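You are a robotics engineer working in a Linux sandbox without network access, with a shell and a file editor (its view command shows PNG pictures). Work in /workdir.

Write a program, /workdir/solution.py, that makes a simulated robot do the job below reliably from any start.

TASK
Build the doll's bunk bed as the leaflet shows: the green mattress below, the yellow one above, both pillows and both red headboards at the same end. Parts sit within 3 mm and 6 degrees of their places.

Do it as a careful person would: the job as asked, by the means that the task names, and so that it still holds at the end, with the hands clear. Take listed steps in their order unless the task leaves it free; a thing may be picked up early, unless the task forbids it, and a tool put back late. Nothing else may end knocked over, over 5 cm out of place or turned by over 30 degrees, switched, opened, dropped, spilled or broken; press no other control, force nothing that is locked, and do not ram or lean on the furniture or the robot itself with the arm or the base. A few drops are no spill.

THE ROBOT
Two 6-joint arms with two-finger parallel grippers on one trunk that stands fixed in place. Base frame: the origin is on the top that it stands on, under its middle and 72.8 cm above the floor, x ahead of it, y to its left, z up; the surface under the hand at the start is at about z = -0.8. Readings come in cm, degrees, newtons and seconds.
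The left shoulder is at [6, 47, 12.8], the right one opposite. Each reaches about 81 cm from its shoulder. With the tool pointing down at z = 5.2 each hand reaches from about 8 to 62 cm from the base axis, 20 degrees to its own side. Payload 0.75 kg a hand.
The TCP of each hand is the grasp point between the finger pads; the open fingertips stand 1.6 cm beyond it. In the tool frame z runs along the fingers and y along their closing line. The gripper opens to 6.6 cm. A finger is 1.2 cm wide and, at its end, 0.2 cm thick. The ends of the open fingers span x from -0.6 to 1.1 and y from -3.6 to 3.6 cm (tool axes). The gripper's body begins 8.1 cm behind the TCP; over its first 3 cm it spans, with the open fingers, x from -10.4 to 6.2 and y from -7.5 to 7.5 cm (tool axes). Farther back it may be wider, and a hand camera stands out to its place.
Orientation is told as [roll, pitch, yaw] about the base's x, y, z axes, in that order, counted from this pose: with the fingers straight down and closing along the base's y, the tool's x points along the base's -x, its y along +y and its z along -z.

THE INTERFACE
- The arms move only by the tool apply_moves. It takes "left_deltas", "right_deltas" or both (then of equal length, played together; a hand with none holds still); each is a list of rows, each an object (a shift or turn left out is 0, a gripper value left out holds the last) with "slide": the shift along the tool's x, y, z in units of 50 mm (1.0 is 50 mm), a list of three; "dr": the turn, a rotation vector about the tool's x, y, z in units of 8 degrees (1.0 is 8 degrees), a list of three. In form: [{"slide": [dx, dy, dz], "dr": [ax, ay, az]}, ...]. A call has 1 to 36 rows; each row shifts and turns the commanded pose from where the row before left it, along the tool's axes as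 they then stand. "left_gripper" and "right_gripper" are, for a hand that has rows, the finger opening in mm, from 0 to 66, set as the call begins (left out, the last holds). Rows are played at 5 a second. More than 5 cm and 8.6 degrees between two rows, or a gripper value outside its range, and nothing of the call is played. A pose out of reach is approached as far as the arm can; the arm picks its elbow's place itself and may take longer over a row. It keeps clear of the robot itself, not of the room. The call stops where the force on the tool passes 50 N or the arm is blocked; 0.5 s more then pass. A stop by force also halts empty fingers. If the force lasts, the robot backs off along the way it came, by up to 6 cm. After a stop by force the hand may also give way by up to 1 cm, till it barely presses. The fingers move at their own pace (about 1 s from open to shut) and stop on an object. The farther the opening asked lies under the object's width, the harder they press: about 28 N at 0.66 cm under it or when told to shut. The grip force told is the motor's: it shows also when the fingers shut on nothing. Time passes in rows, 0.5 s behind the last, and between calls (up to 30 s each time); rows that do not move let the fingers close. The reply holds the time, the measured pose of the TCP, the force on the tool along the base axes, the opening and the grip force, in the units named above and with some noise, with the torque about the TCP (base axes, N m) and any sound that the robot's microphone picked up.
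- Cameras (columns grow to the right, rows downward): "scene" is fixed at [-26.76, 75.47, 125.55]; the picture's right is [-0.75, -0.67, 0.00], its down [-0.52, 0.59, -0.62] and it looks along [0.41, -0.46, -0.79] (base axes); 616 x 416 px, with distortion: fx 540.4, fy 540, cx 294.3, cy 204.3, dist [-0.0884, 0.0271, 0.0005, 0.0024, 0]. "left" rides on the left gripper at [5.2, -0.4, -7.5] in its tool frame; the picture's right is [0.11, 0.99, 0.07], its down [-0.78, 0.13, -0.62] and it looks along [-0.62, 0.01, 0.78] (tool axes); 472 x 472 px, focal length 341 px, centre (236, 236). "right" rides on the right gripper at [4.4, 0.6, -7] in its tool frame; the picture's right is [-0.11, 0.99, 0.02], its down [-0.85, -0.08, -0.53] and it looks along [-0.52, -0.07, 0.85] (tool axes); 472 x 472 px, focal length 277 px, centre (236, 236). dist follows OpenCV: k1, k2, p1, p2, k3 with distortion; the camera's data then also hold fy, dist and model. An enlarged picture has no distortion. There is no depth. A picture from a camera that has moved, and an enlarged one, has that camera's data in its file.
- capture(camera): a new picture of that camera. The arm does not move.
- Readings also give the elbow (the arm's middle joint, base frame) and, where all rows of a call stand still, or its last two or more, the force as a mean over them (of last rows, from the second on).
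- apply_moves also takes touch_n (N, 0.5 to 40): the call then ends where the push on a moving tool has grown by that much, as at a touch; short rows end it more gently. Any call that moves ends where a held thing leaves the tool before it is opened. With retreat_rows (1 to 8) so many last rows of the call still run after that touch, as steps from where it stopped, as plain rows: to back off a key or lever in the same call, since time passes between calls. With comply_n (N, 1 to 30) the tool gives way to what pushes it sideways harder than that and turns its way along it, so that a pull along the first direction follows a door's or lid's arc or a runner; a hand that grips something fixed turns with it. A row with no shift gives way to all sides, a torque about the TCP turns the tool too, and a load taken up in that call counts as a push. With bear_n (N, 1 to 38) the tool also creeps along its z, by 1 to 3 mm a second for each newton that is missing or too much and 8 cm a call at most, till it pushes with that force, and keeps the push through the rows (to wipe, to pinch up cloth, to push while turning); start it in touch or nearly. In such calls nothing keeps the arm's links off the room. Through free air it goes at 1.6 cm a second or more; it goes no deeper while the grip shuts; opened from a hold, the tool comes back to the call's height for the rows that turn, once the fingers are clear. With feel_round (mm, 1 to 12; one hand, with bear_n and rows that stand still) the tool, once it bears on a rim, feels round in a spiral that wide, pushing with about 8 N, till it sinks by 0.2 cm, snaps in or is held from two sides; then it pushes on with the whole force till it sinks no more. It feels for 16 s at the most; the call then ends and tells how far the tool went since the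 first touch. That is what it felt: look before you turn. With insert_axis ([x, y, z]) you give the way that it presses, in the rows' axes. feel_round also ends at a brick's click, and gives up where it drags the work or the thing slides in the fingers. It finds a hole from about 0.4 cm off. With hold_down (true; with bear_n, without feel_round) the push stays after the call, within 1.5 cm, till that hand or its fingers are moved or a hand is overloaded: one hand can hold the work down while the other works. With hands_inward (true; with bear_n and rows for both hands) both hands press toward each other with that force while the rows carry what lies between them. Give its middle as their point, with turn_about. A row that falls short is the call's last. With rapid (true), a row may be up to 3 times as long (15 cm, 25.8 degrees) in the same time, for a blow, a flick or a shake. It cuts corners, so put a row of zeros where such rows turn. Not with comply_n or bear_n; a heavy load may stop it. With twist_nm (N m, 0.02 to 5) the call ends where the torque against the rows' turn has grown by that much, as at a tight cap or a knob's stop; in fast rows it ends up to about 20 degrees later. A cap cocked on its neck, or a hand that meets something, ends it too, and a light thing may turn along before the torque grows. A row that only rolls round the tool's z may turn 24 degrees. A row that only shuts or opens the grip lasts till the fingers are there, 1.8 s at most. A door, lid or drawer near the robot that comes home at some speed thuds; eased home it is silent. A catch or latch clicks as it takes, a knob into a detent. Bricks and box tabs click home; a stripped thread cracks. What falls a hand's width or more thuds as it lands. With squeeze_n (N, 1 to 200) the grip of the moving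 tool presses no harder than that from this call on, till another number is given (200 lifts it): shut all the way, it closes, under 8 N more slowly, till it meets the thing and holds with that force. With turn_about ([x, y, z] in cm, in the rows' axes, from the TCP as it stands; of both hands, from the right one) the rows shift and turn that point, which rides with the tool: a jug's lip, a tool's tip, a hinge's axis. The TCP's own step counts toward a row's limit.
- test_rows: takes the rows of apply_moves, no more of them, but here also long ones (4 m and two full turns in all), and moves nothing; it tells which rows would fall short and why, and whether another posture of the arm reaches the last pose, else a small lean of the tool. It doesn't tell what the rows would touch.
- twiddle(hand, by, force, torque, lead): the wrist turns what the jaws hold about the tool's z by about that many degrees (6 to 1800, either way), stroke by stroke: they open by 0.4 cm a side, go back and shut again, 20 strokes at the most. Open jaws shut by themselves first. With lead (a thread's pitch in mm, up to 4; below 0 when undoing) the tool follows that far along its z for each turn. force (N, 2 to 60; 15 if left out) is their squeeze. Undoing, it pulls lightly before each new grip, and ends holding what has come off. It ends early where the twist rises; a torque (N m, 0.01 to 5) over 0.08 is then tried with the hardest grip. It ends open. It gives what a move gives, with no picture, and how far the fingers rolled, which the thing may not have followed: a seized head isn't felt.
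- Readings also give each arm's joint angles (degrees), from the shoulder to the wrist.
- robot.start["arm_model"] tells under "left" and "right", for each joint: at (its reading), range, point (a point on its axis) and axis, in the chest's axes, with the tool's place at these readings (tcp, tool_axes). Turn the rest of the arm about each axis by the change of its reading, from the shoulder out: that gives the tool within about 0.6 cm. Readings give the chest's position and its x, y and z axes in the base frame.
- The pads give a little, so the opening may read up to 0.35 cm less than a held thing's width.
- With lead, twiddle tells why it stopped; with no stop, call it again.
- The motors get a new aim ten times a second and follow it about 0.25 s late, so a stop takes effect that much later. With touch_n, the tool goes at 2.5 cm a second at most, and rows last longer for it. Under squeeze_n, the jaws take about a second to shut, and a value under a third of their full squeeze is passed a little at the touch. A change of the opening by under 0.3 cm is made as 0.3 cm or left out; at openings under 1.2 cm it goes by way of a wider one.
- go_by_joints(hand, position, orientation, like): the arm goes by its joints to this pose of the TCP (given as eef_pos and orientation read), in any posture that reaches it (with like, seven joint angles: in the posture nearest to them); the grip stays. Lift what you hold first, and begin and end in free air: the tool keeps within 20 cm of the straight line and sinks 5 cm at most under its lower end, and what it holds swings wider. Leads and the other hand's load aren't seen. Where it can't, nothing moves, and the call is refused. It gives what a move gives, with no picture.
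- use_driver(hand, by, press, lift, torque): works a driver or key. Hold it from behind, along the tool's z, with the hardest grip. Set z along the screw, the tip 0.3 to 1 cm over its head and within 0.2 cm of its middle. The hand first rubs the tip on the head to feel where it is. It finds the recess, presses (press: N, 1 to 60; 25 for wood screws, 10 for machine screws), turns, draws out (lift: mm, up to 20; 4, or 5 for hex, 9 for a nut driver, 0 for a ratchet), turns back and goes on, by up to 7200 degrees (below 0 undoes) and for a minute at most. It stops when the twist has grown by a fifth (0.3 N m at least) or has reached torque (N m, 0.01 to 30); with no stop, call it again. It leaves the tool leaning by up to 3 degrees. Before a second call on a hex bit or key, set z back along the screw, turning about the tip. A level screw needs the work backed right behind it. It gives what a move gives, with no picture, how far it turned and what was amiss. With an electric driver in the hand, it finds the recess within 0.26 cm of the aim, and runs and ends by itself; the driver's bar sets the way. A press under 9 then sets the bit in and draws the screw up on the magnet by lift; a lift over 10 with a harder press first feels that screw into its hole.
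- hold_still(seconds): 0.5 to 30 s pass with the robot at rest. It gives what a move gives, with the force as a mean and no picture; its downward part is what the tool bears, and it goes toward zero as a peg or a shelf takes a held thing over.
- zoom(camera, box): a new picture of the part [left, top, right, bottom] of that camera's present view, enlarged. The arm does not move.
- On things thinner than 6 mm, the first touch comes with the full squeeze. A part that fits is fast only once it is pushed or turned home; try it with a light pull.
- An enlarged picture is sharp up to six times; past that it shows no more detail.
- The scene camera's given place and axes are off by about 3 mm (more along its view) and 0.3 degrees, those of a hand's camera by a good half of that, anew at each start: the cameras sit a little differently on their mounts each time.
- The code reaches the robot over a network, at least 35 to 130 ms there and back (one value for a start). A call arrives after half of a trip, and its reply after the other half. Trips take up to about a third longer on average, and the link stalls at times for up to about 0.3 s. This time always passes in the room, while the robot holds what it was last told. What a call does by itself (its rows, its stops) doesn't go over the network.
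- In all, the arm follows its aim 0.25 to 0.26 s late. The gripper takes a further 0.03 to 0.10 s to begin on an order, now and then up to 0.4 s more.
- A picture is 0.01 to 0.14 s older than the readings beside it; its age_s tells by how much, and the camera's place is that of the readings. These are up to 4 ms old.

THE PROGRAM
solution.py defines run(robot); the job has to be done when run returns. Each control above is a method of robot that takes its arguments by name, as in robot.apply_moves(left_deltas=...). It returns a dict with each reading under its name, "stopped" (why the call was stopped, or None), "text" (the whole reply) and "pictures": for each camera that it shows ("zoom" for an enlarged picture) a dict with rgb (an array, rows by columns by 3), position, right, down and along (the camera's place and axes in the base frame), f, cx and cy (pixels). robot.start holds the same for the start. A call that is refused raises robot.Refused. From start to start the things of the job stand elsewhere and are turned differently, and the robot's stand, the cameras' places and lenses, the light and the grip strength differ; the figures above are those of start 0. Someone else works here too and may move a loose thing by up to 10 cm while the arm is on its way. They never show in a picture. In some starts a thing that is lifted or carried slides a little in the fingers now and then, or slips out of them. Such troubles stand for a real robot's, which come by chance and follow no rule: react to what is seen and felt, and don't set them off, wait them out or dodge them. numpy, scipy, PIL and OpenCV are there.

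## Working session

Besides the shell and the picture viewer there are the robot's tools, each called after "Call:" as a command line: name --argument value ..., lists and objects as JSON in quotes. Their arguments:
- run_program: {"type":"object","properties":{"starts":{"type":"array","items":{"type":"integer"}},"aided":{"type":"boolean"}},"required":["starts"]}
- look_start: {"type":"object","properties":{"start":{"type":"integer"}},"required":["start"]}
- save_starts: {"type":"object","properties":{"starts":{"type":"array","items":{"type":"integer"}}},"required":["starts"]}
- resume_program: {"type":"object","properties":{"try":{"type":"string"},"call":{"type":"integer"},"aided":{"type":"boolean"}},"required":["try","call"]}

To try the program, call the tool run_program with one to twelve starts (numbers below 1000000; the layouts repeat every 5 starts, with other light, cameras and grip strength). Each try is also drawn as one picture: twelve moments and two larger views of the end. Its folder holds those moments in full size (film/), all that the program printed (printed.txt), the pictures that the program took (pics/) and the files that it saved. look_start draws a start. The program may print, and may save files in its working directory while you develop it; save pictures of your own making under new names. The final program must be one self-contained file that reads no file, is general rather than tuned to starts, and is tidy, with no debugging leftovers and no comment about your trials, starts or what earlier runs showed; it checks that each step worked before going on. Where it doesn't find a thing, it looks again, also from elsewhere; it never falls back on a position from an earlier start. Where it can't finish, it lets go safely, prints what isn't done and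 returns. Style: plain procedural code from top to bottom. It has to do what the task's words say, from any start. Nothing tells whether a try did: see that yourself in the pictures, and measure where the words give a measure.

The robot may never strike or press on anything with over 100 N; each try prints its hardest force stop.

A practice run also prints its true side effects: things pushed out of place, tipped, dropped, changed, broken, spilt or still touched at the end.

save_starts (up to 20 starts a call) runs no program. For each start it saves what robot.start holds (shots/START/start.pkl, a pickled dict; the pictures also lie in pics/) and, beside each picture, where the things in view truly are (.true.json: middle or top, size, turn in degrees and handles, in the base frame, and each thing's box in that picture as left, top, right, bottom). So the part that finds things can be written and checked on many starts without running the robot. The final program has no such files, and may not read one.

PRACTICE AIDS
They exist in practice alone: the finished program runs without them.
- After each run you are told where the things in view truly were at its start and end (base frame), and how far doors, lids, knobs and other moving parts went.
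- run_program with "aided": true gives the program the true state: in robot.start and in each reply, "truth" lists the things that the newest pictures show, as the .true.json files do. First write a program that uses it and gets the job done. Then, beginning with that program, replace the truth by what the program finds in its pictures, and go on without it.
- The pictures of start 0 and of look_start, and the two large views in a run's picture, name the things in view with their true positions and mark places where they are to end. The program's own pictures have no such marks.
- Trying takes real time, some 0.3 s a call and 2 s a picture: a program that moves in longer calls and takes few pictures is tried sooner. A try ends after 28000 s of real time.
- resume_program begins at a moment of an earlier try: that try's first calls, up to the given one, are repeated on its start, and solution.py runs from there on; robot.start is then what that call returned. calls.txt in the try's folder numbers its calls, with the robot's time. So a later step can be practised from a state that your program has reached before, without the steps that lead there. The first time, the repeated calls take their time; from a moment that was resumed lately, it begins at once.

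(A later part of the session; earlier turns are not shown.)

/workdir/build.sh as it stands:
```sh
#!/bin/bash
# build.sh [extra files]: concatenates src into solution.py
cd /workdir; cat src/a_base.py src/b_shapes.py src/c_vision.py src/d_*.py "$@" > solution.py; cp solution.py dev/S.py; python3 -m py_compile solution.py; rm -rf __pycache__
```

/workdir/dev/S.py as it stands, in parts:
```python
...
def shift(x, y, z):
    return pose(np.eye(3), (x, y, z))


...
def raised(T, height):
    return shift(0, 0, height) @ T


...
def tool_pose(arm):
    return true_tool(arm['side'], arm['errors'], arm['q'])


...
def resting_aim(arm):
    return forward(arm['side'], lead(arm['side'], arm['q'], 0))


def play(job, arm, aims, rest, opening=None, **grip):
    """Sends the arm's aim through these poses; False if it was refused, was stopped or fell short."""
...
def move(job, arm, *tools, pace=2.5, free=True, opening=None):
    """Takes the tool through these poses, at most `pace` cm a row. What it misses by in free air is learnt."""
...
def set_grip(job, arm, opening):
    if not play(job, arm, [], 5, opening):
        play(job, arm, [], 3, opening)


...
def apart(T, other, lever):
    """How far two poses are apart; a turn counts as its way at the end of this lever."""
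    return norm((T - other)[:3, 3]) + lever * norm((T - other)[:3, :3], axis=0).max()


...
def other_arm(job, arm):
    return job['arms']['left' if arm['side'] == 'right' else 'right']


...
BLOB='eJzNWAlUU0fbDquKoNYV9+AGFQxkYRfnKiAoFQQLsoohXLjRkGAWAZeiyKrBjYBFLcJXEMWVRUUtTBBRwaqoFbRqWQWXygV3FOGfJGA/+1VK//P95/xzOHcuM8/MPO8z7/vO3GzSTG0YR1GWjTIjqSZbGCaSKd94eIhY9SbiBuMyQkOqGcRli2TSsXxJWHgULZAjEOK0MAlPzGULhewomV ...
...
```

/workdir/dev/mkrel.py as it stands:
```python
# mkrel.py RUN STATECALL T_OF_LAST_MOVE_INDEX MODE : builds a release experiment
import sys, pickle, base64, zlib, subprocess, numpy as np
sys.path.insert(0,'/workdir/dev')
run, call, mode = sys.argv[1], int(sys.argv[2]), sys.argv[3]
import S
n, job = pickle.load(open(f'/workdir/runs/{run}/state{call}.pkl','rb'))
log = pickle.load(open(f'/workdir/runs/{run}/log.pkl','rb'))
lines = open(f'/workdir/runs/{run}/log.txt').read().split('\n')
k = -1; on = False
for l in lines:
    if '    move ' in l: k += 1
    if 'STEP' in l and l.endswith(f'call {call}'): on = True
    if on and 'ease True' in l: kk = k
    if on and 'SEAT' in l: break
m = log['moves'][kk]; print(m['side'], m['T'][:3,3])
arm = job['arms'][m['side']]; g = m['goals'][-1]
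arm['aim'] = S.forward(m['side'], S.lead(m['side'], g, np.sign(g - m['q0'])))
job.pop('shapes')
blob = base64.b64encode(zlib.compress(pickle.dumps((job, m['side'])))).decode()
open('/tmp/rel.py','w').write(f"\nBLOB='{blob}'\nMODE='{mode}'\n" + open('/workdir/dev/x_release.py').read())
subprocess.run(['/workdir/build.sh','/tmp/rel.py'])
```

```bash
cd /workdir && cat > dev/rel.py <<'EOF'
import sys, glob, re, numpy as np
np.set_printoptions(suppress=True, linewidth=200, precision=2)
kind = sys.argv[1]
def vecs(l): return [np.array([float(x) for x in v.replace(',', ' ').split()]) for v in re.findall(r'\[([-\d\., e]+)\]', l.split(']', 1)[1])]
rows = []
for pre in sys.argv[2:]:
    for d in sorted(glob.glob(f'/workdir/runs/{pre}*')):
        try: L = open(d + '/log.txt').read().split('\n')
        except OSError: continue
        for i, l in enumerate(L):
            if f'SEAT {kind}' in l:
                j = max(k for k in range(i) if 'ease True' in L[k]); s = max(k for k in range(i) if 'STEP' in L[k])
                mv = vecs(L[j - 1]); me = [vecs(x) for x in L[j:i] if 'meas' in x]
                g = min(k for k in range(j, i) if ' grip ' in L[k])
                bed = [vecs(x)[0] for x in L[g:i] if ' bed ' in x]
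                b = bed[0] if bed else np.zeros(6)
                rows.append((np.hypot(np.hypot(b[0], b[1]), b[5] * .14), d[-11:], L[s].split("', ")[-1][:12], 'miss', mv[-3], 'F', mv[-1], 'off', me[0][1] if me else None, 'bed', b[[0, 1, 5]], 'True' in l))
rows.sort(key=lambda r: -r[0])
print(len(rows), 'kicks', sum(r[0] > 0.1 for r in rows))
for r in rows[:45]: print('%.2f' % r[0], *r[1:])
EOF
python3 dev/rel.py post 036 037 040
```

```text
106 kicks 4
0.29 036_start56 (8.2, 3.7, 3 miss [ 0.08 -0.19  0.32] F [ 1.6 -3.4 13.9] off [-0.16 -0.08  0.12  1.22 -2.15 -0.18] bed [-0.26  0.06  0.87] True
0.18 040_start71 (-8.2, 3.7,  miss [-0.02  0.03  0.29] F [ 1.2 -7.  10. ] off [-0.07 -0.01  0.07 -0.33 -0.88  0.07] bed [ 0.12  0.1  -0.7 ] False
0.14 040_start72 (8.2, 3.7, 3 miss [ 0.09 -0.23  0.37] F [ 1.3 -1.2 16.5] off [-0.16 -0.06  0.13  1.1  -2.22 -0.13] bed [-0.13 -0.04  0.  ] True
0.12 040_start70 (8.2, 3.7, 3 miss [ 0.06 -0.19  0.28] F [ 1.5 -2.5 12.9] off [-0.21  0.01  0.08  0.2  -2.8   0.37] bed [ 0.03  0.1  -0.49] False
0.08 037_start64 (8.2, -3.7,  miss [ 0.1  -0.12  0.27] F [ 2.7 -1.2 13.9] off [-0.06 -0.06  0.04  0.51 -0.41 -0.33] bed [-0.04  0.07 -0.15] True
0.08 040_start75 (8.2, -3.7,  miss [ 0.07 -0.19  0.33] F [ 0.8 -3.5 11. ] off [-0.11 -0.06  0.15  0.62 -2.34 -0.1 ] bed [-0.02 -0.04 -0.47] True
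0.08 036_start52 (-8.2, 3.7,  miss [0.   0.   0.32] F [  4.3 -13.3   3.8] off [ 0.    0.01  0.07 -0.03  0.41 -0.36] bed [-0.07  0.01  0.26] True
0.08 037_start65 (8.2, -3.7,  miss [ 0.11 -0.09  0.32] F [ 0.2 -1.7 14. ] off [-0.05 -0.08  0.13  1.03 -1.22  0.09] bed [-0.03  0.07 -0.1 ] True
0.07 040_start69 (-8.2, -3.7, miss [-0.03 -0.06  0.31] F [  5.5 -11.7   4.3] off [-0.06  0.02  0.02  0.11  0.22 -0.15] bed [-0.06  0.02 -0.27] True
0.07 037_start66 (-8.2, 3.7,  miss [ 0.03 -0.1   0.32] F [  4.3 -14.1   2.2] off [-0.07 -0.03  0.05 -0.03 -0.51  0.08] bed [-0.04 -0.03  0.31] True
0.06 036_start57 (8.2, -3.7,  miss [ 0.03 -0.11  0.33] F [ 5.4 -7.5  3.7] off [-0.03  0.03  0.09 -0.53  0.19  0.04] bed [-0.05 -0.02 -0.26] True
0.06 040_start72 (-8.2, -3.7, miss [0.02 0.02 0.28] F [  4.8 -11.2   1.3] off [-0.04 -0.04  0.05 -0.03  0.27 -0.35] bed [-0.06 -0.02  0.04] True
0.06 040_start74 (-8.2, 3.7,  miss [-0.02  0.02  0.39] F [  3.5 -10.8   2.9] off [-0.06  0.    0.06  0.27 -0.26  0.07] bed [-0.05  0.03  0.17] True
0.06 037_start64 (-8.2, -3.7, miss [ 0.03 -0.06  0.27] F [  6.7 -11.6   2.1] off [-0.03 -0.01  0.04  0.14  0.29  0.05] bed [-0.06 -0.01 -0.1 ] True
0.06 040_start68 (8.2, -3.7,  miss [ 0.1  -0.1   0.31] F [ 1.8 -4.8 13.1] off [-0.11 -0.11  0.07  0.92 -1.65 -0.05] bed [0.05 0.03 0.11] True
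0.05 040_start76 (8.2, 3.7, 3 miss [ 0.09 -0.17  0.27] F [ 2.  -3.9 12.8] off [-0.12 -0.05  0.1   1.17 -2.23 -0.17] bed [-0.05 -0.01  0.04] True
0.05 040_start68 (-8.2, 3.7,  miss [-0.01  0.01  0.38] F [  4.2 -13.4   4.1] off [-0.03 -0.03  0.11 -0.1  -0.16 -0.36] bed [-0.04  0.03  0.08] True
0.00 036_start51 (-8.2, -3.7, miss [0.03 0.07 0.29] F [  5.2 -12.8   4. ] off [ 0.   -0.03  0.05 -0.14  0.74 -0.29] bed [0. 0. 0.] True
0.00 036_start51 (-8.2, 3.7,  miss [ 0.04 -0.07  0.3 ] F [  4.4 -13.8   2.2] off [ 0.    0.    0.09 -0.02  0.2  -0.34] bed [0. 0. 0.] True
0.00 036_start51 (8.2, -3.7,  miss [-0.01  0.06  0.28] F [ 2.5 -4.9  2.6] off [ 0.   -0.04  0.07  0.06  0.16  0.01] bed [0. 0. 0.] True
0.00 036_start51 (8.2, 3.7, 3 miss [-0.01  0.04  0.32] F [ 1.5 -4.6  4.1] off [-0.01 -0.02  0.08  0.15 -0.06 -0.33] bed [0. 0. 0.] True
0.00 036_start52 (-8.2, -3.7, miss [ 0.17 -0.03  0.29] F [ 3.6 -8.2 14.2] off [-0.06 -0.02  0.03 -0.25  0.03 -0.37] bed [0. 0. 0.] True
0.00 036_start52 (8.2, -3.7,  miss [-0.03  0.    0.45] F [ 3.6 -7.2  2.7] off [-0.18  0.08  0.32 -0.2  -0.27 -0.34] bed [0. 0. 0.] True
0.00 036_start52 (8.2, 3.7, 3 miss [ 0.05 -0.02  0.27] F [ 1.1 -0.9 16. ] off [-0.07 -0.04  0.07  0.34 -0.71  0.18] bed [0. 0. 0.] True
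0.00 036_start54 (-8.2, -3.7, miss [-0.07  0.04  0.32] F [  5.  -12.4   3.5] off [0.   0.02 0.04 0.12 0.69 0.15] bed [0. 0. 0.] True
0.00 036_start54 (-8.2, 3.7,  miss [-0.01 -0.02  0.32] F [  5.5 -10.9   2.6] off [-0.03 -0.04  0.04 -0.17 -0.19 -0.01] bed [0. 0. 0.] True
0.00 036_start54 (8.2, -3.7,  miss [ 0.07 -0.06  0.3 ] F [ 1.2 -0.8 12.7] off [-0.08 -0.05  0.03  0.22 -0.66 -0.23] bed [0. 0. 0.] True
0.00 036_start54 (8.2, 3.7, 3 miss [ 0.03 -0.12  0.33] F [ 0.8 -0.7 13.8] off [-0.1  -0.03  0.11  0.47 -1.54  0.11] bed [0. 0. 0.] True
0.00 036_start55 (-8.2, -3.7, miss [ 0.03 -0.01  0.25] F [  4.5 -12.    2.8] off [-0.03 -0.03  0.04 -0.09  0.2   0.09] bed [0. 0. 0.] True
0.00 036_start55 (-8.2, 3.7,  miss [0.06 0.02 0.3 ] F [  4.  -14.6   1.2] off [ 0.01 -0.03  0.06 -0.15 -0.03  0.05] bed [0. 0. 0.] True
0.00 036_start55 (8.2, -3.7,  miss [ 0.19 -0.13  0.29] F [ 2.3 -4.5 12.6] off [-0.07 -0.12  0.11  1.07 -1.82 -0.05] bed [0. 0. 0.] True
0.00 036_start55 (8.2, 3.7, 3 miss [ 0.05 -0.16  0.27] F [-0.2 -0.8 11.7] off [-0.14 -0.04  0.05  0.23 -1.87 -0.01] bed [0. 0. 0.] True
0.00 036_start56 (-8.2, -3.7, miss [ 0.07 -0.03  0.3 ] F [  5.7 -14.    4. ] off [-0.06 -0.03  0.03 -0.21 -0.12 -0.18] bed [0. 0. 0.] True
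0.00 036_start56 (-8.2, 3.7,  miss [-0.03 -0.01  0.28] F [  3.4 -14.5   2.1] off [-0.02  0.04  0.05  0.01  0.09  0.04] bed [0. 0. 0.] True
0.00 036_start56 (8.2, -3.7,  miss [-0.01 -0.01  0.34] F [ 1.8 -1.9 10. ] off [-0.06 -0.02  0.08  0.2  -0.86 -0.29] bed [0. 0. 0.] True
0.00 036_start57 (-8.2, -3.7, miss [0.02 0.01 0.32] F [  6.5 -13.5   3.3] off [-0.03 -0.02  0.05 -0.14  0.41 -0.19] bed [0. 0. 0.] True
0.00 036_start57 (-8.2, 3.7,  miss [0.   0.02 0.37] F [  5.  -12.4   4.7] off [-0.04 -0.02  0.07 -0.32  0.21  0.07] bed [0. 0. 0.] True
0.00 036_start57 (8.2, 3.7, 3 miss [ 0.15 -0.19  0.37] F [-0.3 -2.6 16.5] off [-0.16 -0.13  0.12  1.55 -2.7   0.13] bed [0. 0. 0.] True
0.00 036_start58 (-8.2, -3.7, miss [0.07 0.01 0.33] F [  5.2 -15.2   2.5] off [-0.01 -0.07  0.04  0.23  0.4   0.11] bed [0. 0. 0.] True
0.00 036_start58 (-8.2, 3.7,  miss [0.05 0.08 0.33] F [  3.4 -14.2   3.3] off [ 0.03 -0.03  0.1  -0.06  0.58  0.3 ] bed [0. 0. 0.] True
0.00 036_start58 (8.2, -3.7,  miss [ 0.02 -0.08  0.29] F [ 1.7 -0.9 11.6] off [-0.07 -0.05  0.05  0.15 -0.77 -0.18] bed [0. 0. 0.] True
0.00 036_start58 (8.2, 3.7, 3 miss [0.   0.02 0.32] F [ 1.1 -6.1  4.2] off [ 0.   -0.03  0.13  0.02  0.15  0.04] bed [0. 0. 0.] True
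0.00 036_start59 (-8.2, -3.7, miss [ 0.03 -0.05  0.25] F [  6.3 -13.6   3. ] off [-0.05 -0.04  0.04  0.2   0.2  -0.02] bed [0. 0. 0.] True
0.00 036_start59 (-8.2, 3.7,  miss [0.02 0.   0.34] F [  3.2 -11.4   3. ] off [-0.03 -0.02  0.04 -0.16  0.14  0.08] bed [0. 0. 0.] True
0.00 036_start59 (8.2, -3.7,  miss [0.02 0.05 0.28] F [ 4.  -5.4  2.7] off [ 0.07 -0.06  0.06  0.09  0.61 -0.06] bed [0. 0. 0.] True
```

```bash
cd /workdir && cat > dev/x_cycle.py <<'EOF'
import pickle, base64, zlib
np.set_printoptions(suppress=True, linewidth=200, precision=2)
def run(robot):
    job, side = pickle.loads(zlib.decompress(base64.b64decode(BLOB))); job['robot'] = robot
    arm = job['arms'][side]; other = other_arm(job, arm)['side']
    out = open('log.txt', 'w')
    def truth():
        r = robot.capture(camera=other); p = tool_pose(arm)[:3, 3]
        post = sorted([t for t in r['truth'] if 'post' in t['name']], key=lambda t: norm(np.array(t['centre'])[:2] - p[:2]))[0]
        fr = [t for t in r['truth'] if 'lower' in t['name']][0]
        return np.r_[post['centre'], post['tilt'], post['yaw'], fr['centre'][:2], fr['yaw']]
    play(job, arm, [], 1); arm['aim'] = resting_aim(arm) if AIM is None else AIM
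    T0 = tool_pose(arm); s0 = truth()
    set_grip(job, arm, 3.0); s = truth(); home = shift(*(s - s0)[:3]) @ T0; ref = s.copy()
    for _ in range(3):
        move(job, arm, raised(home, 1.5), home, pace=1)
    rng = np.random.default_rng(1)
    for k in range(N):
        name, stress, rel = PLAN[k % len(PLAN)]
        goal = shift(*(s - ref)[:2], 0) @ home
        for _ in range(3):
            move(job, arm, raised(goal, 1.2), goal, pace=1)
            if apart(tool_pose(arm), goal, 0) < 0.25: break
        play(job, arm, [], 4, 0, squeeze_n=200)
        T = tool_pose(arm); d = T[:3, 0] * stress[0] + T[:3, 1] * stress[1]; d[2] = stress[2]
        move(job, arm, raised(T, 0.5), shift(*d) @ T, pace=0.5, free=False)
        for m in rel:
            if m == 'r': play(job, arm, [resting_aim(arm)], 1)
            elif m in 'abcd': play(job, arm, [], 3, squeeze_n=dict(a=12, b=5, c=2, d=1)[m])
            elif m in 'pq': play(job, arm, [], 3, dict(p=1.3, q=1.38)[m])
        b = truth(); moved = tool_pose(arm)[:3, 3] - T[:3, 3]; o = arm['opening'], arm['squeeze']
        set_grip(job, arm, 3.0); s = truth()
        print(k, name, rel, moved, o, 'tilt', b[3], 'd', (s - b)[[0, 1, 2, 4, 5, 6, 7]], file=out, flush=True)
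        if s[3] > 10: print('EJECTED', k, file=out, flush=True); break
EOF
cat > dev/mkcyc.py <<'EOF'
# mkcyc.py RUN STATECALL 'python settings'
import sys, subprocess
subprocess.run(['python3', '/workdir/dev/mkrel.py', sys.argv[1], sys.argv[2], 'h'])
s = open('/tmp/rel.py').read().split('import pickle, base64')[0]
open('/tmp/rel.py', 'w').write(s + 'AIM=None\n' + sys.argv[3] + '\n' + open('/workdir/dev/x_cycle.py').read())
subprocess.run(['/workdir/build.sh', '/tmp/rel.py'])
EOF
python3 dev/mkcyc.py 040_start70 221 "N=48; PLAN=[('drop',(0,0,.25),'rabc'),('x+',(.3,0,-.25),'rabc'),('y+',(0,.3,-.25),'rabc'),('x+',(.3,0,-.25),'rabdq'),('y-',(0,-.3,-.25),'rabdq'),('x-up',(-.3,0,.25),'rabc'),('y-up',(0,-.3,.25),'rabc'),('x-',(-.3,0,-.25),'rabdq')]"
```

```text
left [21.28  9.02  8.86]
```

Call:
resume_program --try "040_start70" --call 250 --aided true

```text
start 70: the program ran to its end; ended at 1069 s after 506 calls; force stops 0; side effects: the hand isn't clear of bunk post1; picture: runs/044_start70/film.png
truly, at the start (base frame, cm): bed post middle [39.1, 31.5, 4.9], turned 72.0 degrees; bed post middle [39.4, 27.8, 4.9], turned 76.0 degrees; bed post middle [39.8, 24.1, 4.9], turned 6.0 degrees; bed post middle [40.1, 20.3, 4.9], turned -174.0 degrees; upper bunk frame middle [30.9, 23.9, 2.3], turned -95.0 degrees; bed slat middle [23.9, -13.3, 1.1], turned 90.0 degrees; bed slat middle [24.4, -17.9, 1.1], turned -55.0 degrees; bed slat middle [24.8, -22.6, 1.1], turned -85.0 degrees; green mattress middle [20.0, 24.1, 1.3], turned -85.0 degrees; yellow mattress middle [28.8, -30.2, 1.3], turned 5.0 degrees; guard rail middle [37.3, -15.3, 2.3], turned 95.0 degrees; bunk ladder middle [39.3, -26.9, 7.0], turned -85.0 degrees; lower bunk frame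 middle [25.8, 2.5, 2.9], turned -85.0 degrees; blue work board middle [32.8, 3.1, 0.6], turned -85.0 degrees; leaflet middle [55.8, 43.9, 12.5], turned -85.0 degrees
truly, at the end (base frame, cm): bed post middle [21.5, 10.2, 6.4], turned 79.0 degrees; bed post middle [22.3, -5.2, 6.4], turned 25.0 degrees; bed post middle [28.4, 10.5, 6.4], turned 28.0 degrees; bed post middle [29.2, -4.9, 6.4], turned 159.0 degrees; upper bunk frame middle [30.9, 23.9, 2.3], turned -95.0 degrees; bed slat middle [23.9, -13.3, 1.1], turned 90.0 degrees; bed slat middle [24.4, -17.9, 1.1], turned -55.0 degrees; bed slat middle [24.8, -22.6, 1.1], turned -85.0 degrees; green mattress middle [25.5, 2.6, 3.6], turned -87.0 degrees; yellow mattress middle [28.8, -30.2, 1.3], turned 5.0 degrees; guard rail middle [37.3, -15.3, 2.3], turned 95.0 degrees; bunk ladder middle [39.3, -26.9, 7.0], turned -85.0 degrees; lower bunk frame middle [25.4, 2.7, 2.9], turned -87.0 degrees; blue work board middle [32.8, 3.1, 0.6], turned -85.0 degrees; grey work board middle [10.4, 1.1, -18.9], turned -85.0 degrees
```

```bash
cd /workdir && cat runs/044*/log.txt
```

```text
0 drop rabc [ 0.    0.13 -0.01] (1.26, 3.7) tilt 0.0 d [0. 0. 0. 0. 0. 0. 0.]
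1 x+ rabc [-0.08  0.07 -0.  ] (1.25, 3.8) tilt 0.0 d [0. 0. 0. 0. 0. 0. 0.]
2 y+ rabc [ 0.22  0.03 -0.03] (1.25, 4.4) tilt 1.0 d [0.  0.1 0.  0.  0.  0.  0. ]
3 x+ rabdq [ 0.06  0.13 -0.03] (1.29, 1.1) tilt 1.0 d [0. 0. 0. 0. 0. 0. 0.]
4 y- rabdq [-0.12 -0.02 -0.03] (1.36, 0.0) tilt 1.0 d [0. 0. 0. 0. 0. 0. 0.]
5 x-up rabc [ 0.19 -0.21  0.16] (1.25, 4.6) tilt 1.0 d [-0.1  0.  -0.2  0.   0.   0.   0. ]
6 y-up rabc [-0.08  0.05  0.11] (1.25, 3.4) tilt 0.0 d [ 0.   0.  -0.1  0.   0.   0.   0. ]
7 x- rabdq [ 0.11 -0.03  0.03] (1.27, 0.5) tilt 0.0 d [0. 0. 0. 0. 0. 0. 0.]
8 drop rabc [0.06 0.04 0.28] (1.25, 4.2) tilt 0.0 d [-0.1  0.  -0.3  0.   0.   0.   0. ]
9 x+ rabc [-0.02  0.15 -0.  ] (1.25, 3.9) tilt 0.0 d [ 0.  -0.1  0.   0.   0.   0.   0. ]
10 y+ rabc [ 0.21  0.09 -0.03] (1.25, 4.0) tilt 1.0 d [0. 0. 0. 0. 0. 0. 0.]
11 x+ rabdq [ 0.06  0.09 -0.02] (1.27, 1.2) tilt 1.0 d [0. 0. 0. 0. 0. 0. 0.]
12 y- rabdq [-0.04 -0.19 -0.03] (1.36, 0.0) tilt 1.0 d [0. 0. 0. 0. 0. 0. 0.]
13 x-up rabc [ 0.08 -0.29  0.2 ] (1.25, 4.0) tilt 1.0 d [ 0.   0.  -0.2  0.   0.   0.   0. ]
14 y-up rabc [-0.15  0.03  0.01] (1.25, 3.9) tilt 0.0 d [ 0.   0.  -0.1  0.   0.   0.   0. ]
15 x- rabdq [-0.03 -0.1   0.01] (1.27, 0.5) tilt 0.0 d [0. 0. 0. 0. 0. 0. 0.]
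16 drop rabc [0.09 0.07 0.3 ] (1.25, 3.9) tilt 0.0 d [ 0.   0.  -0.3  0.   0.   0.   0. ]
17 x+ rabc [ 0.05  0.13 -0.  ] (1.25, 4.4) tilt 0.0 d [0. 0. 0. 0. 0. 0. 0.]
18 y+ rabc [ 0.2   0.13 -0.01] (1.25, 4.0) tilt 0.0 d [0. 0. 0. 0. 0. 0. 0.]
19 x+ rabdq [0.09 0.19 0.02] (1.27, 0.8) tilt 0.0 d [-0.1  0.   0.   0.   0.   0.   0. ]
20 y- rabdq [-0.13  0.09  0.02] (1.27, 1.0) tilt 0.0 d [0.1 0.  0.  0.  0.  0.  0. ]
21 x-up rabc [ 0.12 -0.13  0.25] (1.25, 4.6) tilt 1.0 d [ 0.   0.1 -0.3  0.   0.   0.   0. ]
22 y-up rabc [-0.13 -0.02  0.22] (1.25, 4.0) tilt 1.0 d [-0.1  0.  -0.2  0.   0.   0.   0. ]
23 x- rabdq [ 0.12 -0.2   0.01] (1.27, 0.6) tilt 0.0 d [0. 0. 0. 0. 0. 0. 0.]
24 drop rabc [ 0.02 -0.    0.25] (1.25, 3.9) tilt 0.0 d [-0.1  0.  -0.3  0.   0.   0.   0. ]
25 x+ rabc [ 0.07  0.01 -0.02] (1.25, 4.2) tilt 0.0 d [0. 0. 0. 0. 0. 0. 0.]
26 y+ rabc [ 0.16 -0.02  0.04] (1.25, 4.3) tilt 0.0 d [0. 0. 0. 0. 0. 0. 0.]
27 x+ rabdq [0.08 0.2  0.04] (1.27, 0.8) tilt 1.0 d [-0.1  0.   0.   0.   0.   0.   0. ]
28 y- rabdq [-0.13 -0.17  0.03] (1.27, 0.8) tilt 1.0 d [0.1 0.  0.  0.  0.  0.  0. ]
29 x-up rabc [ 0.08 -0.22  0.28] (1.25, 3.9) tilt 1.0 d [-0.1  0.  -0.3  0.   0.   0.   0. ]
30 y-up rabc [-0.14  0.04  0.04] (1.25, 3.9) tilt 0.0 d [ 0.  -0.1 -0.1  0.   0.   0.   0. ]
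31 x- rabdq [ 0.09 -0.18  0.01] (1.27, 1.7) tilt 0.0 d [0. 0. 0. 0. 0. 0. 0.]
32 drop rabc [0.06 0.06 0.04] (1.25, 3.7) tilt 0.0 d [ 0.   0.  -0.1  0.   0.   0.   0. ]
33 x+ rabc [ 0.05  0.12 -0.03] (1.25, 3.6) tilt 1.0 d [0. 0. 0. 0. 0. 0. 0.]
34 y+ rabc [ 0.25 -0.05  0.04] (1.25, 4.5) tilt 1.0 d [-0.1  0.  -0.1  0.   0.   0.   0. ]
35 x+ rabdq [ 0.11  0.13 -0.02] (1.27, 0.7) tilt 0.0 d [0. 0. 0. 0. 0. 0. 0.]
36 y- rabdq [ 0.01 -0.07  0.01] (1.36, 0.1) tilt 0.0 d [0. 0. 0. 0. 0. 0. 0.]
37 x-up rabc [ 0.19 -0.33  0.38] (1.25, 4.1) tilt 1.0 d [ 0.   0.1 -0.4  0.   0.   0.   0. ]
38 y-up rabc [-0.06 -0.02  0.11] (1.25, 3.8) tilt 0.0 d [ 0.   0.  -0.2  0.   0.   0.   0. ]
39 x- rabdq [ 0.08 -0.25  0.03] (1.29, 1.6) tilt 0.0 d [0. 0. 0. 0. 0. 0. 0.]
40 drop rabc [0.08 0.02 0.34] (1.26, 4.6) tilt 0.0 d [ 0.   0.  -0.4  1.   0.   0.   0. ]
41 x+ rabc [ 0.12  0.02 -0.04] (1.25, 3.6) tilt 0.0 d [0. 0. 0. 0. 0. 0. 0.]
42 y+ rabc [ 0.23 -0.   -0.02] (1.25, 4.0) tilt 1.0 d [-0.1  0.   0.   0.   0.   0.   0. ]
43 x+ rabdq [ 0.07 -0.   -0.  ] (1.37, 0.1) tilt 0.0 d [0. 0. 0. 0. 0. 0. 0.]
44 y- rabdq [-0.01 -0.1   0.04] (1.36, 0.0) tilt 0.0 d [0. 0. 0. 0. 0. 0. 0.]
45 x-up rabc [ 0.11 -0.33  0.21] (1.25, 3.9) tilt 1.0 d [-0.1  0.  -0.2 88.   0.   0.   0. ]
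46 y-up rabc [-0.3   0.07  0.14] (1.26, 3.9) tilt 1.0 d [ 0.1  0.1 -0.2  0.   0.   0.   0. ]
47 x- rabdq [ 0.11 -0.26  0.04] (1.37, 0.2) tilt 0.0 d [0. 0. 0. 0. 0. 0. 0.]
```

```bash
cd /workdir; python3 dev/mkrel.py 040_start70 221 abcdqo
```

```text
left [21.28  9.02  8.86]
```

Call:
resume_program --try "040_start70" --call 246 --aided true

```text
start 70: the program ran to its end; ended at 422 s after 9 calls; force stops 0; side effects: the hand isn't clear of bunk post1; picture: runs/045_start70/film.png
truly, at the start (base frame, cm): bed post middle [39.1, 31.5, 4.9], turned 72.0 degrees; bed post middle [39.4, 27.8, 4.9], turned 76.0 degrees; bed post middle [39.8, 24.1, 4.9], turned 6.0 degrees; bed post middle [40.1, 20.3, 4.9], turned -174.0 degrees; upper bunk frame middle [30.9, 23.9, 2.3], turned -95.0 degrees; bed slat middle [23.9, -13.3, 1.1], turned 90.0 degrees; bed slat middle [24.4, -17.9, 1.1], turned -55.0 degrees; bed slat middle [24.8, -22.6, 1.1], turned -85.0 degrees; green mattress middle [20.0, 24.1, 1.3], turned -85.0 degrees; yellow mattress middle [28.8, -30.2, 1.3], turned 5.0 degrees; guard rail middle [37.3, -15.3, 2.3], turned 95.0 degrees; bunk ladder middle [39.3, -26.9, 7.0], turned -85.0 degrees; lower bunk frame middle [25.8, 2.5, 2.9], turned -85.0 degrees; blue work board middle [32.8, 3.1, 0.6], turned -85.0 degrees; leaflet middle [55.8, 43.9, 12.5], turned -85.0 degrees
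truly, at the end (base frame, cm): bed post middle [21.7, 9.8, 6.4], turned 21.0 degrees; bed post middle [23.1, -5.5, 6.4], turned 28.0 degrees; bed post middle [28.6, 10.4, 6.4], turned -17.0 degrees; bed post middle [30.0, -4.9, 6.4], turned 162.0 degrees; upper bunk frame middle [30.9, 23.9, 2.3], turned -95.0 degrees; bed slat middle [23.9, -13.3, 1.1], turned 90.0 degrees; bed slat middle [24.4, -17.9, 1.1], turned -55.0 degrees; bed slat middle [24.8, -22.6, 1.1], turned -85.0 degrees; green mattress middle [25.9, 2.5, 3.6], turned -84.0 degrees; yellow mattress middle [28.8, -30.2, 1.3], turned 5.0 degrees; guard rail middle [37.3, -15.3, 2.3], turned 95.0 degrees; bunk ladder middle [39.3, -26.9, 7.0], turned -85.0 degrees; lower bunk frame middle [25.9, 2.4, 2.9], turned -85.0 degrees; blue work board middle [32.8, 3.1, 0.6], turned -85.0 degrees; grey work board middle [10.4, 1.1, -18.9], turned -85.0 degrees
start [28.2  10.51 12.49] None 6.55 0.0 [([28.6, 10.4, 6.4], 0, -17.0), ([25.8, 2.4, 2.9], 0, -85.0)] ['']
a [21.29  8.97  8.79] [1.7, -2.2, 10.7] 1.2 14.1 [([21.7, 9.6, 6.4], 3, 21.0), ([25.9, 2.4, 2.9], 0, -85.0)] ["left joints allow a turn about the tool's z of: [150.0, -190.0]"]
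b [21.29  9.15  8.64] [0.1, -1.1, 6.5] 1.25 5.3 [([21.7, 9.7, 6.4], 1, 21.0), ([25.9, 2.4, 2.9], 0, -85.0)] ["left joints allow a turn about the tool's z of: [150.0, -190.0]"]
c [21.29  9.16  8.59] [0.4, 1.1, 5.6] 1.26 3.5 [([21.7, 9.7, 6.4], 1, 21.0), ([25.9, 2.4, 2.9], 0, -85.0)] ["left joints allow a turn about the tool's z of: [150.0, -190.0]"]
o [21.26  9.17  8.43] [-0.2, 0.5, 2.0] 3.77 0.1 [([21.7, 9.8, 6.4], 0, 21.0), ([25.9, 2.4, 2.9], 0, -85.0)] ["left joints allow a turn about the tool's z of: [150.0, -190.0]"]
```

```bash
cd /workdir && for k in 'guard rail' ladder 'upper frame' slat; do python3 dev/rel.py "$k" 036 037 040 | head -5; done; cat src/d_1_space.py
```

```text
24 kicks 0
0.00 036_start51 (2.6, 3.7, 0 miss [ 0.05 -0.01  0.25] F [ 3.9 13.7  3.8] off [-0.03 -0.08 -0.01  0.07  0.24 -0.24] bed [0. 0. 0.] True
0.00 036_start52 (2.6, 3.7, 0 miss [0.04 0.01 0.3 ] F [ 3.1 12.2  5.9] off [ 0.01  0.01  0.09 -0.45 -0.75  0.52] bed [0. 0. 0.] True
0.00 036_start54 (2.6, 3.7, 0 miss [0.11 0.07 0.32] F [ 4.5 11.9  4.4] off [ 0.03 -0.02  0.06  0.13 -0.36  0.02] bed [0. 0. 0.] True
0.00 036_start55 (2.6, 3.7, 0 miss [0.02 0.01 0.28] F [ 4.7 13.   3.9] off [ 0.01  0.04  0.04  0.56 -0.41  0.32] bed [0. 0. 0.] True
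24 kicks 0
0.10 036_start54 (-4.5, 4.78, miss [ 0.1  -0.06  0.28] F [ 3.5 11.4  3.1] off [-0.01 -0.02  0.04  1.49 -0.04 -0.45] bed [ 0.    0.08 -0.37] True
0.08 040_start76 (-4.5, 4.78, miss [0.06 0.03 0.24] F [2.  7.4 3. ] off [ 0.02 -0.02  0.07  2.11 -0.79  0.03] bed [ 0.02  0.08 -0.14] True
0.07 040_start68 (-4.5, 4.78, miss [0.02 0.05 0.31] F [0.8 9.7 4.4] off [ 0.06 -0.01  0.08  1.72 -0.23 -0.18] bed [ 0.04  0.04 -0.28] True
0.06 036_start55 (-4.5, 4.78, miss [-0.03  0.01  0.32] F [ 3.3 10.5  3.3] off [ 0.02 -0.01  0.08  1.72 -0.14  0.11] bed [ 0.06 -0.02 -0.1 ] True
25 kicks 0
0.00 036_start51 (0, 0, 9.2)) miss [-0.01  0.03  0.3 ] F [  2.7 -10.1   1.9] off [ 0.01  0.    0.06 -0.02  0.23  0.01] bed [0. 0. 0.] True
0.00 036_start52 (0, 0, 9.2)) miss [0.01 0.14 0.41] F [ 3.8 -9.8  3.9] off [ 0.13 -0.01  0.18 -0.1   0.71  0.53] bed [0. 0. 0.] True
0.00 036_start54 (0, 0, 9.2)) miss [0.07 0.01 0.34] F [ 2.5 -8.2  3.3] off [ 0.05 -0.05  0.1  -0.12  0.13  0.24] bed [0. 0. 0.] True
0.00 036_start55 (0, 0, 9.2)) miss [ 0.03 -0.05  0.25] F [ 3.6 -9.1  2.2] off [ 0.   -0.05  0.   -0.13  0.03  0.29] bed [0. 0. 0.] True
74 kicks 31
0.28 040_start69 (0, 0, -1.2) miss [ 0.04 -0.05  0.29] F [-4.  -9.6 -1.1] off [-0.03  0.02  0.13 -0.97 -6.42  0.02] bed [ 0.28  0.03 -0.3 ] True
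0.26 040_start68 (-5, 0, -1.2 miss [0.06 0.01 0.27] F [-0.2 -7.4  0.2] off [-0.02  0.02  0.14  0.3  -4.45 -0.04] bed [ 0.25  0.07 -0.16] True
0.25 040_start76 (-5, 0, -1.2 miss [0.03 0.04 0.3 ] F [-1.1 -7.2  1.1] off [ 0.03  0.12  0.19  0.72 -5.26 -0.86] bed [ 0.24  0.03 -0.35] True
0.23 040_start77 (5, 0, -1.2) miss [0.02 0.04 0.32] F [ -4.3 -11.   -1.3] off [-0.01  0.05  0.12 -1.68 -5.14  0.41] bed [ 0.22  0.08 -0.07] True
# ---------------------------------------------------------------- room to move in

DOWN = turn(0, 180, 0)
TALLEST, HOLDERS = 16.0, 1.8
PAD, TIP = 0.25, 1.6
FINGER_CUTS = (0, 0.6, 1.3, 2.1, 3, 4, 4.9, 9.7)


def finger_shape(opening):
    """The fingers and their rail as stacked boxes in the tool frame."""
    boxes = []
    for near, far in zip(FINGER_CUTS, FINGER_CUTS[1:]):
        back = 0.2 * near + 0.8 * far
        half, thick = min(0.6 + 0.34 * back, 2.9), min(0.2 + 0.39 * back, 2.9)
        boxes += [(PAD - half, PAD + half, y, y + thick, TIP - far, TIP - near, 0)
                  for y in (opening / 2, -opening / 2 - thick)]
    return {'boxes': np.array(boxes + [(-1.9, 1.9, -7.5, 7.5, -10.6, -7.4, 0)]), 'rods': ()}


def hand_boxes(opening):
    """The fingers, the camera, the bracket opposite it and the wrist."""
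    return np.vstack([finger_shape(opening)['boxes'], (2.5, 6.8, -2, 2, -9, -5.7, 0),
                      (-10.5, -2.5, -3, 3, -14.5, -9, 0), (-4, 4, -4, 4, -23, -10.6, 0)])


def box_corners(boxes):
    return np.array([corner for box in boxes for corner in product(box[0:2], box[2:4], box[4:6])])


def hand_points(tool):
    boxes = hand_boxes(6.6)
    return carry(tool, [point for box in boxes for point in product(*np.linspace(box[0:6:2], box[1:6:2], 3).T)])


def room_left(points, floor):
    """Distance of points from the floor, the robot's trunk and what stands behind the board."""
    x, y, z = points.T
    return min((z - floor).min(), (np.hypot(x, y) - 7).min(), (46 + 0.6 * z - x).min())


def free_aloft(arm, tool):
    points = carry(tool, box_corners(hand_boxes(6.6)))
    return joint_room(arm, tool) > 2 and room_left(points, TALLEST) > 2


def viewpoint(arm, target, distance, yaw, lean=0.0, side=0.0):
    """The tool pose that shows a target clear of the fingers, from `lean` off the vertical towards `side`."""
    mount = camera_mount(arm)
    tips = carry(inv(mount), (0.6, 0, 1.6))
    sight = mount[:3, :3] @ unit(tips / tips[2] * (1, 0.6, 1) - (0, 0.2 * arm['pixels'] / arm['f'], 0))
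    axis = np.cross(sight, (0, 0, 1))
    R = turn(0, 0, side) @ turn(0, lean, 0) @ turn(0, 0, yaw - side) @ DOWN
    R = (R @ turn(*unit(axis) * np.degrees(np.arcsin(norm(axis)))))[:3, :3]
    return pose(R, target - R @ (distance * sight + mount[:3, 3]))


def snap(job, arm, points=()):
    """A picture from a hand's camera, enlarged round those of these points that it can see."""
    side, width, points = arm['side'], arm['pixels'], np.reshape(points, (-1, 3))
    fingers = [(finger_shape(each['opening']), tool_pose(each)) for each in job['arms'].values()]
    view = {'camera': tool_pose(arm) @ camera_mount(arm), 'f': arm['f'], 'centre': width / 2, 'size': width,
            'covers': fingers}
    pixels = project(view, points[visible(view, points, [])])
    if len(pixels) < 2:
        shot = job['robot'].capture(camera=side)['pictures'][side]
    else:
        half = int(np.clip(0.53 * np.ptp(pixels, axis=0).max() + 12, width / 10, width / 2))
        u, v = np.clip((pixels.min(0) + pixels.max(0)) / 2, half, width - half).astype(int).tolist()
        shot = job['robot'].zoom(camera=side, box=[u - half, v - half, u + half, v + half])['pictures']['zoom']
    arm['q'] = inverse(side, camera_pose(shot) @ inv(arm['mount']))
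    return make_picture(shot, tool_pose(arm) @ camera_mount(arm), fingers)


def other_arm(job, arm):
    return job['arms']['left' if arm['side'] == 'right' else 'right']


def spots_of(job, thing):
    return carry(thing['pose'], job['shapes'][thing['kind']]['spots'])


def obstacles(job, but=None):
    return np.vstack([spots_of(job, thing) for thing in job['things'] if thing is not but])


def gap(points, boxes, T):
    """The least distance of these points from boxes at pose T, 3 cm at most."""
    points = carry(inv(T), points)
    near = ((points > boxes[:, 0:6:2].min(0) - 3) & (points < boxes[:, 1:6:2].max(0) + 3)).all(1)
    return box_distances(boxes, points[near]).min(initial=3)


def within_reach(arm, tool):
    """The pose drawn in towards the shoulder as far as the arm needs."""
    inward = unit((SHOULDER[arm['side']] - tool[:3, 3]) * (1, 1, 0))
    for distance in np.arange(0, 12, 0.5):
        if joint_room(arm, shift(*distance * inward) @ tool) > 1:
            return shift(*distance * inward) @ tool
    return tool


def route(job, arm, goal, held):
    """The stops of the lowest way to a pose that is clear for the tool and the part that it holds."""
    side, start = arm['side'], tool_pose(arm)
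    points = np.vstack([obstacles(job, held), hand_points(tool_pose(other_arm(job, arm)))])
    bodies = [(hand_boxes(arm['opening']), np.eye(4))]
    if held:
        bodies.append((job['shapes'][held['kind']]['bounds'], inv(held['grip'])))

    def clearance(tool):
        return min(min(gap(points, boxes, tool @ T),
                       room_left(carry(tool @ T, box_corners(boxes)), job['board'] + HOLDERS)) for boxes, T in bodies)

    def shortfall(stops):
        """By how much the way comes closer to anything than its ends make necessary."""
        worst = 0
        for a, b in zip(stops, stops[1:]):
            qa, qb = joints_for(arm, a), joints_for(arm, b)
            count = int(max(norm(b[:3, 3] - a[:3, 3]) / 1.5, np.abs(qb - qa).max() / 8)) + 1
            for share in np.arange(1, count + 1) / count:
                tool = true_tool(side, arm['errors'], inverse(side, between(side, qa, qb, share)))
                wanted = min([1.2] + [room - 0.15 + 0.2 * norm(tool[:2, 3] - end[:2, 3]) for end, room in ends])
                worst = max(worst, wanted - clearance(tool), -0.3 * (joint_room(arm, tool) + 2))
                if worst > best[0]:
                    return worst
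        return worst

    ends, best = [(end, clearance(end)) for end in (start, goal)], (np.inf, [goal])
    halfway = between(side, arm['q'], joints_for(arm, goal), 0.5)
    for extra, corner in product((0, 1.5, 3, 5, 7, 10, 13, 16), (None, (start, goal), (goal, start))):
        height = max(start[2, 3], goal[2, 3]) + extra
        stops = [within_reach(arm, raised(end, height - end[2, 3])) for end in (start, goal)]
        if corner:
            stops.insert(1, within_reach(arm, pose(halfway[:3, :3], (corner[0][0, 3], corner[1][1, 3], height))))
        short = shortfall([start] + stops + [goal])
        if short < best[0]:
            best = (short, [stop for stop in stops if min(norm((stop - end)[:3, 3]) for end, _ in ends) > 0.3] + [goal])
        if short <= 0:
            break
    return best[1]


def width_of(job, thing):
    return KINDS[thing['kind']]['width'] * job['size']


def soft(thing):
    return KINDS[thing['kind']] is MATTRESS


def holds(job, arm, thing):
    """Whether the fingers stand as they would on this thing. Foam is too soft to be felt: it has to be seen."""
    squashed = width_of(job, thing) - arm['opening']
    return 0 < squashed < 0.9 if soft(thing) else arm['squeeze'] > 2 and -0.2 < squashed < 0.32


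def parked(arm):
    sign = np.sign(SHOULDER[arm['side']][1])
    return shift(24, 36 * sign, 28) @ turn(0, 0, -40 * sign) @ DOWN


def travel(job, arm, goal, held=None):
    """Takes the tool to a pose. The other arm makes way, and a mere twitch of the held part doesn't end the trip."""
    other = other_arm(job, arm)
    for _ in range(5):
        if move(job, arm, *route(job, arm, goal, held), pace=2.5 if held else 4):
            return True
        if 'other arm' in job['reply']:
            move(job, other, *route(job, other, parked(other), None))
        elif 'left the tool' not in job['reply'] or held and not holds(job, arm, held):
            break
    return False


def watch_pose(job, arm):
    """Where an arm waits on its own side while it watches the bed, as far to the front as there is room."""
    for side in np.sign(SHOULDER[arm['side']][1]) * np.arange(142, 100, -8):
        view = viewpoint(arm, job['bed'][:3, 3] + (0, 0, 5), 38, side + 180, 55, side)
        if free_aloft(arm, view):
            break
    return view
```

```bash
cd /workdir && cat src/d_3_find.py; awk '/call 264/{f=1} f{n++} n>12{print} n>36{exit}' runs/040_start70/log.txt | cut -c1-330
```

```text
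# ---------------------------------------------------------------- finding the parts

# Places to look at, from the bed; and ways of looking: (yaw, lean, side), mirrored for the right arm.
BOARD_PLACES = [(-4, -22), (10, -22), (-4, 22), (10, 22)]
MORE_PLACES = [(x, y * sign) for sign in (-1, 1) for x in (10, -5) for y in (33, 10)]
LOOKS = [(0, 12, 180), (-35, 22, 110), (-20, 20, 20), (0, 12, 90)]


def stances(job, kind, floors):
    """The poses over the origin in which a part may be met: as laid out, or fallen on one of these floors."""
    shape, poses = job['shapes'][kind], []
    ways = [*product([job['board']], KINDS[kind]['stands']), *product(floors, KINDS[kind]['lies'])]
    for floor, (about_x, about_y, height) in dict.fromkeys(ways):
        stance = shift(0, 0, floor + height * job['size']) @ turn(about_x, about_y, 0)
        stance = shift(*-carry(stance, shape['middle'])[:2], 0) @ stance
        reach = norm(carry(stance, shape['spots'])[:, :2], axis=1).max()
        period = 360 if len(KINDS[kind]['same']) == 1 else 180
        poses += [turn(0, 0, yaw) @ stance for yaw in (spaced(0, period, 45 / reach) if reach > 1 else [0])]
    return poses


def covers_for(job, thing):
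    """What may hide a thing: the other things near it, and its holder if it stands on the board."""
    covers = [(job['shapes'][other['kind']], other['pose']) for other in job['things']
              if other is not thing and norm((other['pose'] - thing['pose'])[:2, 3]) < 20]
    depth = KINDS[thing['kind']]['holder'] * job['size']
    if depth and abs(thing['pose'][2, 2]) > 0.9:
        covers.append(({'boxes': np.array([(-99, 99, -99, 99, -1, depth, 0)]), 'rods': ()}, shift(0, 0, job['board'])))
    return covers


def plausible(job, thing, picture, share):
    """Whether this share of a supposed thing is in view, neither behind a known thing nor just a piece of one."""
    spots, colour = spots_of(job, thing), job['shapes'][thing['kind']]['colours'][0]
    known = [(job['shapes'][other['kind']], other['pose']) for other in job['things']]
    alike = [(shape, T) for shape, T in known if shape['colours'][0] == colour]
    beyond = spots + 12 * unit(spots - picture['camera'][:3, 3])
    return (visible(picture, spots, known) & visible(picture, beyond, alike)).mean() > share


def fit_loose(job, thing, guesses, picture, may_tilt):
    """Fits a loose thing as it should rest and, if that won't do, also tilted or propped up."""
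    shape, covers = job['shapes'][thing['kind']], covers_for(job, thing)
    guesses = [shift(*step) @ guess for guess in guesses for step in [(0, 0, 0), *0.35 * RING[::4]]]
    T, _ = best_fit(shape, guesses, [picture], (0.8, 0.8, 0.15, 2, 2, 8), 0.5, covers)
    T, score = best_fit(shape, [T] + [T @ turn(0, 0, 180)] * (KINDS[thing['kind']]['same'] is ONE_WAY), [picture],
                        (0.8, 0.8, 0.05, 2, 2, 8), 0.5, covers)
    if may_tilt and score < 0.75:
        middle = carry(T, shape['middle'])
        nearer = unit(picture['camera'][:3, 3] - middle)
        tilted = [shift(*rise * nearer) @ tipped(middle, x, y) @ T
                  for rise in (0, 1) for x, y, _ in [(0, 0, 0), *20 * RING[::2]]]
        propped, better = best_fit(shape, tilted, [picture], (1, 1, 1.5, 15, 15, 10), 0.7, covers)
        if better > max(score + 0.08, 0.8) and carry(propped, shape['spots'])[:, 2].min() > job['board'] - 0.6:
            return propped, better
    return T, score


def spot(job, arm, kind, picture, middle, floors, sure):
    """Adds the missing things of a kind that the picture shows near a place and a closer look confirms."""
    shape, rough, share = job['shapes'][kind], [], 0.85 if floors else 0.65
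    for _, guess in candidates(shape, stances(job, kind, floors), picture, middle, 15,
                               lambda T: plausible(job, {'kind': kind, 'pose': T}, picture, share)):
        covers = covers_for(job, {'kind': kind, 'pose': guess})
        rough.append(fit(shape, guess, [picture], (1, 1, 0.1, 1, 1, 10), 0.6, covers)[::-1])
    for score, guess in best_apart(rough, missing(job, kind) + 3, 2.5, 0):
        thing = {'kind': kind, 'pose': guess, 'seated': False}
        if missing(job, kind) and score > 0.4 and plausible(job, thing, picture, share):
            rivals = best_apart([pair for pair in rough if apart(pair[1], guess, 0) <= 2.5], 4, 0.6, 0.8)
            guesses, sight = [T for _, T in rivals], (guess - picture['camera'])[:3, 3]
            rises = {job['board'] + height * job['size'] - guess[2, 3] for *_, height in KINDS[kind]['stands']}
            guesses += [shift(*sight * rise / sight[2]) @ guess for rise in rises if 0.3 < abs(rise) < 1]
            close = snap(job, arm, np.vstack([carry(T, shape['spots']) for T in guesses]))
            thing['pose'], score = fit_loose(job, thing, guesses, close, bool(floors))
            if score > sure and plausible(job, thing, picture, share):
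                job['things'].append(thing)


def missing(job, kind):
    return sum(step[0] == kind for step in STEPS) - sum(thing['kind'] == kind for thing in job['things'])


def forget(job, thing):
    job['things'] = [other for other in job['things'] if other is not thing]
    job['lost'] = [tuple((thing['pose'] - job['bed'])[:2, 3])]


def stand_by(job, arm):
    goal = watch_pose(job, arm)
    return apart(tool_pose(arm), goal, 0) < 2 or travel(job, arm, goal)


def floors_near(job, middle):
    """The heights of what a part may have fallen on near a place."""
    tops = [thing['pose'][2, 3] + (1.9 if soft(thing) else 0) for thing in job['things']
            if (soft(thing) or 'frame' in thing['kind']) and norm(thing['pose'][:2, 3] - middle[:2]) < 12]
    return [job['board']] + tops


def survey(job, kinds, places, looks, fallen, sure):
    """Looks at these places in these ways, till no part of these kinds is missing."""
    for first, (x, y) in product(looks, places):
        if not any(missing(job, kind) for kind in kinds):
            return
        middle = np.array([job['bed'][0, 3] + x, job['bed'][1, 3] + y, job['board'] + 2])
        arm, sign = (job['arms']['left'], 1) if y > 0 else (job['arms']['right'], -1)
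        views = [viewpoint(arm, middle, distance, yaw * sign, lean, side * sign)
                 for yaw, lean, side in LOOKS[first:] + LOOKS for distance in (36, 32)]
        views = [view for view in views if free_aloft(arm, view)]
        if views and stand_by(job, other_arm(job, arm)) and travel(job, arm, views[0]):
            open_wide(job, arm)
            picture = snap(job, arm)
            for kind in kinds:
                if missing(job, kind):
                    spot(job, arm, kind, picture, middle, floors_near(job, middle) if fallen else [], sure)


def search(job, kind):
    """Looks for missing parts of a kind: first where one was lost, then ever more widely."""
    survey(job, [kind], job['lost'], (0, 1), True, 0.78)
    survey(job, [kind], BOARD_PLACES + MORE_PLACES, (0,), True, 0.78)
    survey(job, [kind], job['lost'] + BOARD_PLACES + MORE_PLACES, (2, 1), True, 0.68)


[681/116] spot post #147:0.51,0.52,0.59,0.55,0.47 #148:0.03,0.03,0.03,0.03,0.14 ->
[683/116]     move l [32.9 24.2 30] miss [0.17 -0.05 0.05] [0 -0.1 -0.1] F [-5.5, 5.0, -6.3] t 487.1
[695/122] spot post #150:0.04,0.10,0.13,0.31,0.29 #151:0.41,0.39,0.42,0.41,0.41 #152:0.04,0.19,0.24,0.36,0.05 #153:0.42,0.43,0.43,0.42,0.41 ->
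[698/122]     move l [7.5 16.1 30] [7.5 16.1 28] miss [-0.11 0.05 -0.09] [0.3 -0.1 0.1] F [-1.1, -1.0, 3.7] t 497.8
[701/122]     move r [10.5 -13.9 29.7] [33.4 -31.1 29.7] miss [-0.06 0.18 -0.12] [-0.2 0.1 0.2] F [-5.7, -3.5, -6.0] t 502.4
[714/128] spot post #155:0.16,0.31,0.11,0.39,0.30 #156:0.35,0.37,0.37,0.36,0.37 #157:0.38,0.37,0.37,0.37,0.40 #158:0.34,0.35,0.35,0.35,0.35 ->
[718/128]     move r [33.7 -8.9 29.6] [34.2 -8.1 25.8] miss [0.05 -0.05 0.22] [0.1 0 -0.1] F [9.6, 12.4, 7.8] t 512.8
[722/130] spot post #160:0.38,0.36,0.38,0.36,0.36 ->
[725/130]     move r [33.4 -9.4 29.7] [18.4 -31.1 29.7] miss [0.05 0.03 0.07] [0.4 -0.2 0.3] F [2.8, 4.5, 2.8] t 519.3
[739/136] spot post #162:0.35,0.36,0.34,0.33,0.15 #163:0.40,0.37,0.37,0.38,0.36 #164:0.36,0.36,0.35,0.36,0.35 #165:0.35,0.05,0.07,0.38,0.37 ->
[741/137]     move r [18.4 -8.1 29.7] miss [-0.06 -0.04 -0.15] [-0.3 0 0] F [-2.4, -9.5, -7.4] t 529.1
[760/144] spot post #167:0.68,0.19,0.68,0.67,0.71 #168:0.67,0.15,0.68,0.65,0.73 #169:0.35,0.35,0.34,0.36,0.34 #170:0.35,0.35,0.34,0.36,0.36 ->
[763/144]     move r [10.4 -13.8 29.6] [10.4 -13.8 28.1] miss [0.2 0.01 0.06] [0.1 0.2 -0.5] F [-0.4, 5.2, 2.9] t 541.1
[767/144]     move l [7.4 16.2 30] [32.9 35.2 30] miss [-0.05 -0.04 0.04] [-0.2 0 -0.1] F [-4.2, 1.7, -3.2] t 546.3
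[783/149] spot post #172:0.19,0.38,0.19,0.36,0.23 #173:0.19,0.16,0.22,0.15,0.19 #174:0.34,0.35,0.36,0.36,0.35 #175:0.36,0.37,0.39,0.39,0.41 ->
[786/149]     move l [32.9 12.2 30] miss [0.02 0.02 0.04] [0.1 0.1 -0.1] F [-6.1, 9.4, -7.7] t 553.6
[799/152] spot post #177:0.42,0.37,0.40,0.40,0.39 #178:0.42,0.38,0.43,0.40,0.39 #179:0.28,0.37,0.26,0.25,0.26 #180:0.39,0.40,0.38,0.40,0.40 ->
[802/152]     move l [17.9 35.2 30] miss [0.19 0.11 0.06] [-0.1 0 -0.2] F [2.4, -4.0, 3.1] t 561.4
[806/154] spot post #182:0.08,0.19,0.20,0.11,0.85 -> [14.3 40.3 0.5 -43.7 83.7 42.6]
[806/154] plan post (7.31, 'left', 'lean', -50) [-93 -80 142 27 60 17]
[812/155] !! None ['t: 571.5', "left hand out of reach, approached as far as the arm can: row 36 (row 36: the arm would meet the robot's body; short by 2.8 cm and 1.0 degrees)", "left joints allow a turn about the tool's z of: [150.0, 0.0]"]
[812/155]     move l [11.6 36.4 30] [11.6 36.4 3.4] miss [-0.23 -0.23 6.75] [-0.8 -1.1 -1.9] F [-0.3, 0.5, 3.1] t 571.5
[812/155] PICK post False 6.55
[812/155] STEP ('post', 'lower frame', (8.2, 3.7, 3.6)) call 332
[813/155] plan post (7.31, 'left', 'lean', -50) [-93 -80 142 27 60 17]
```

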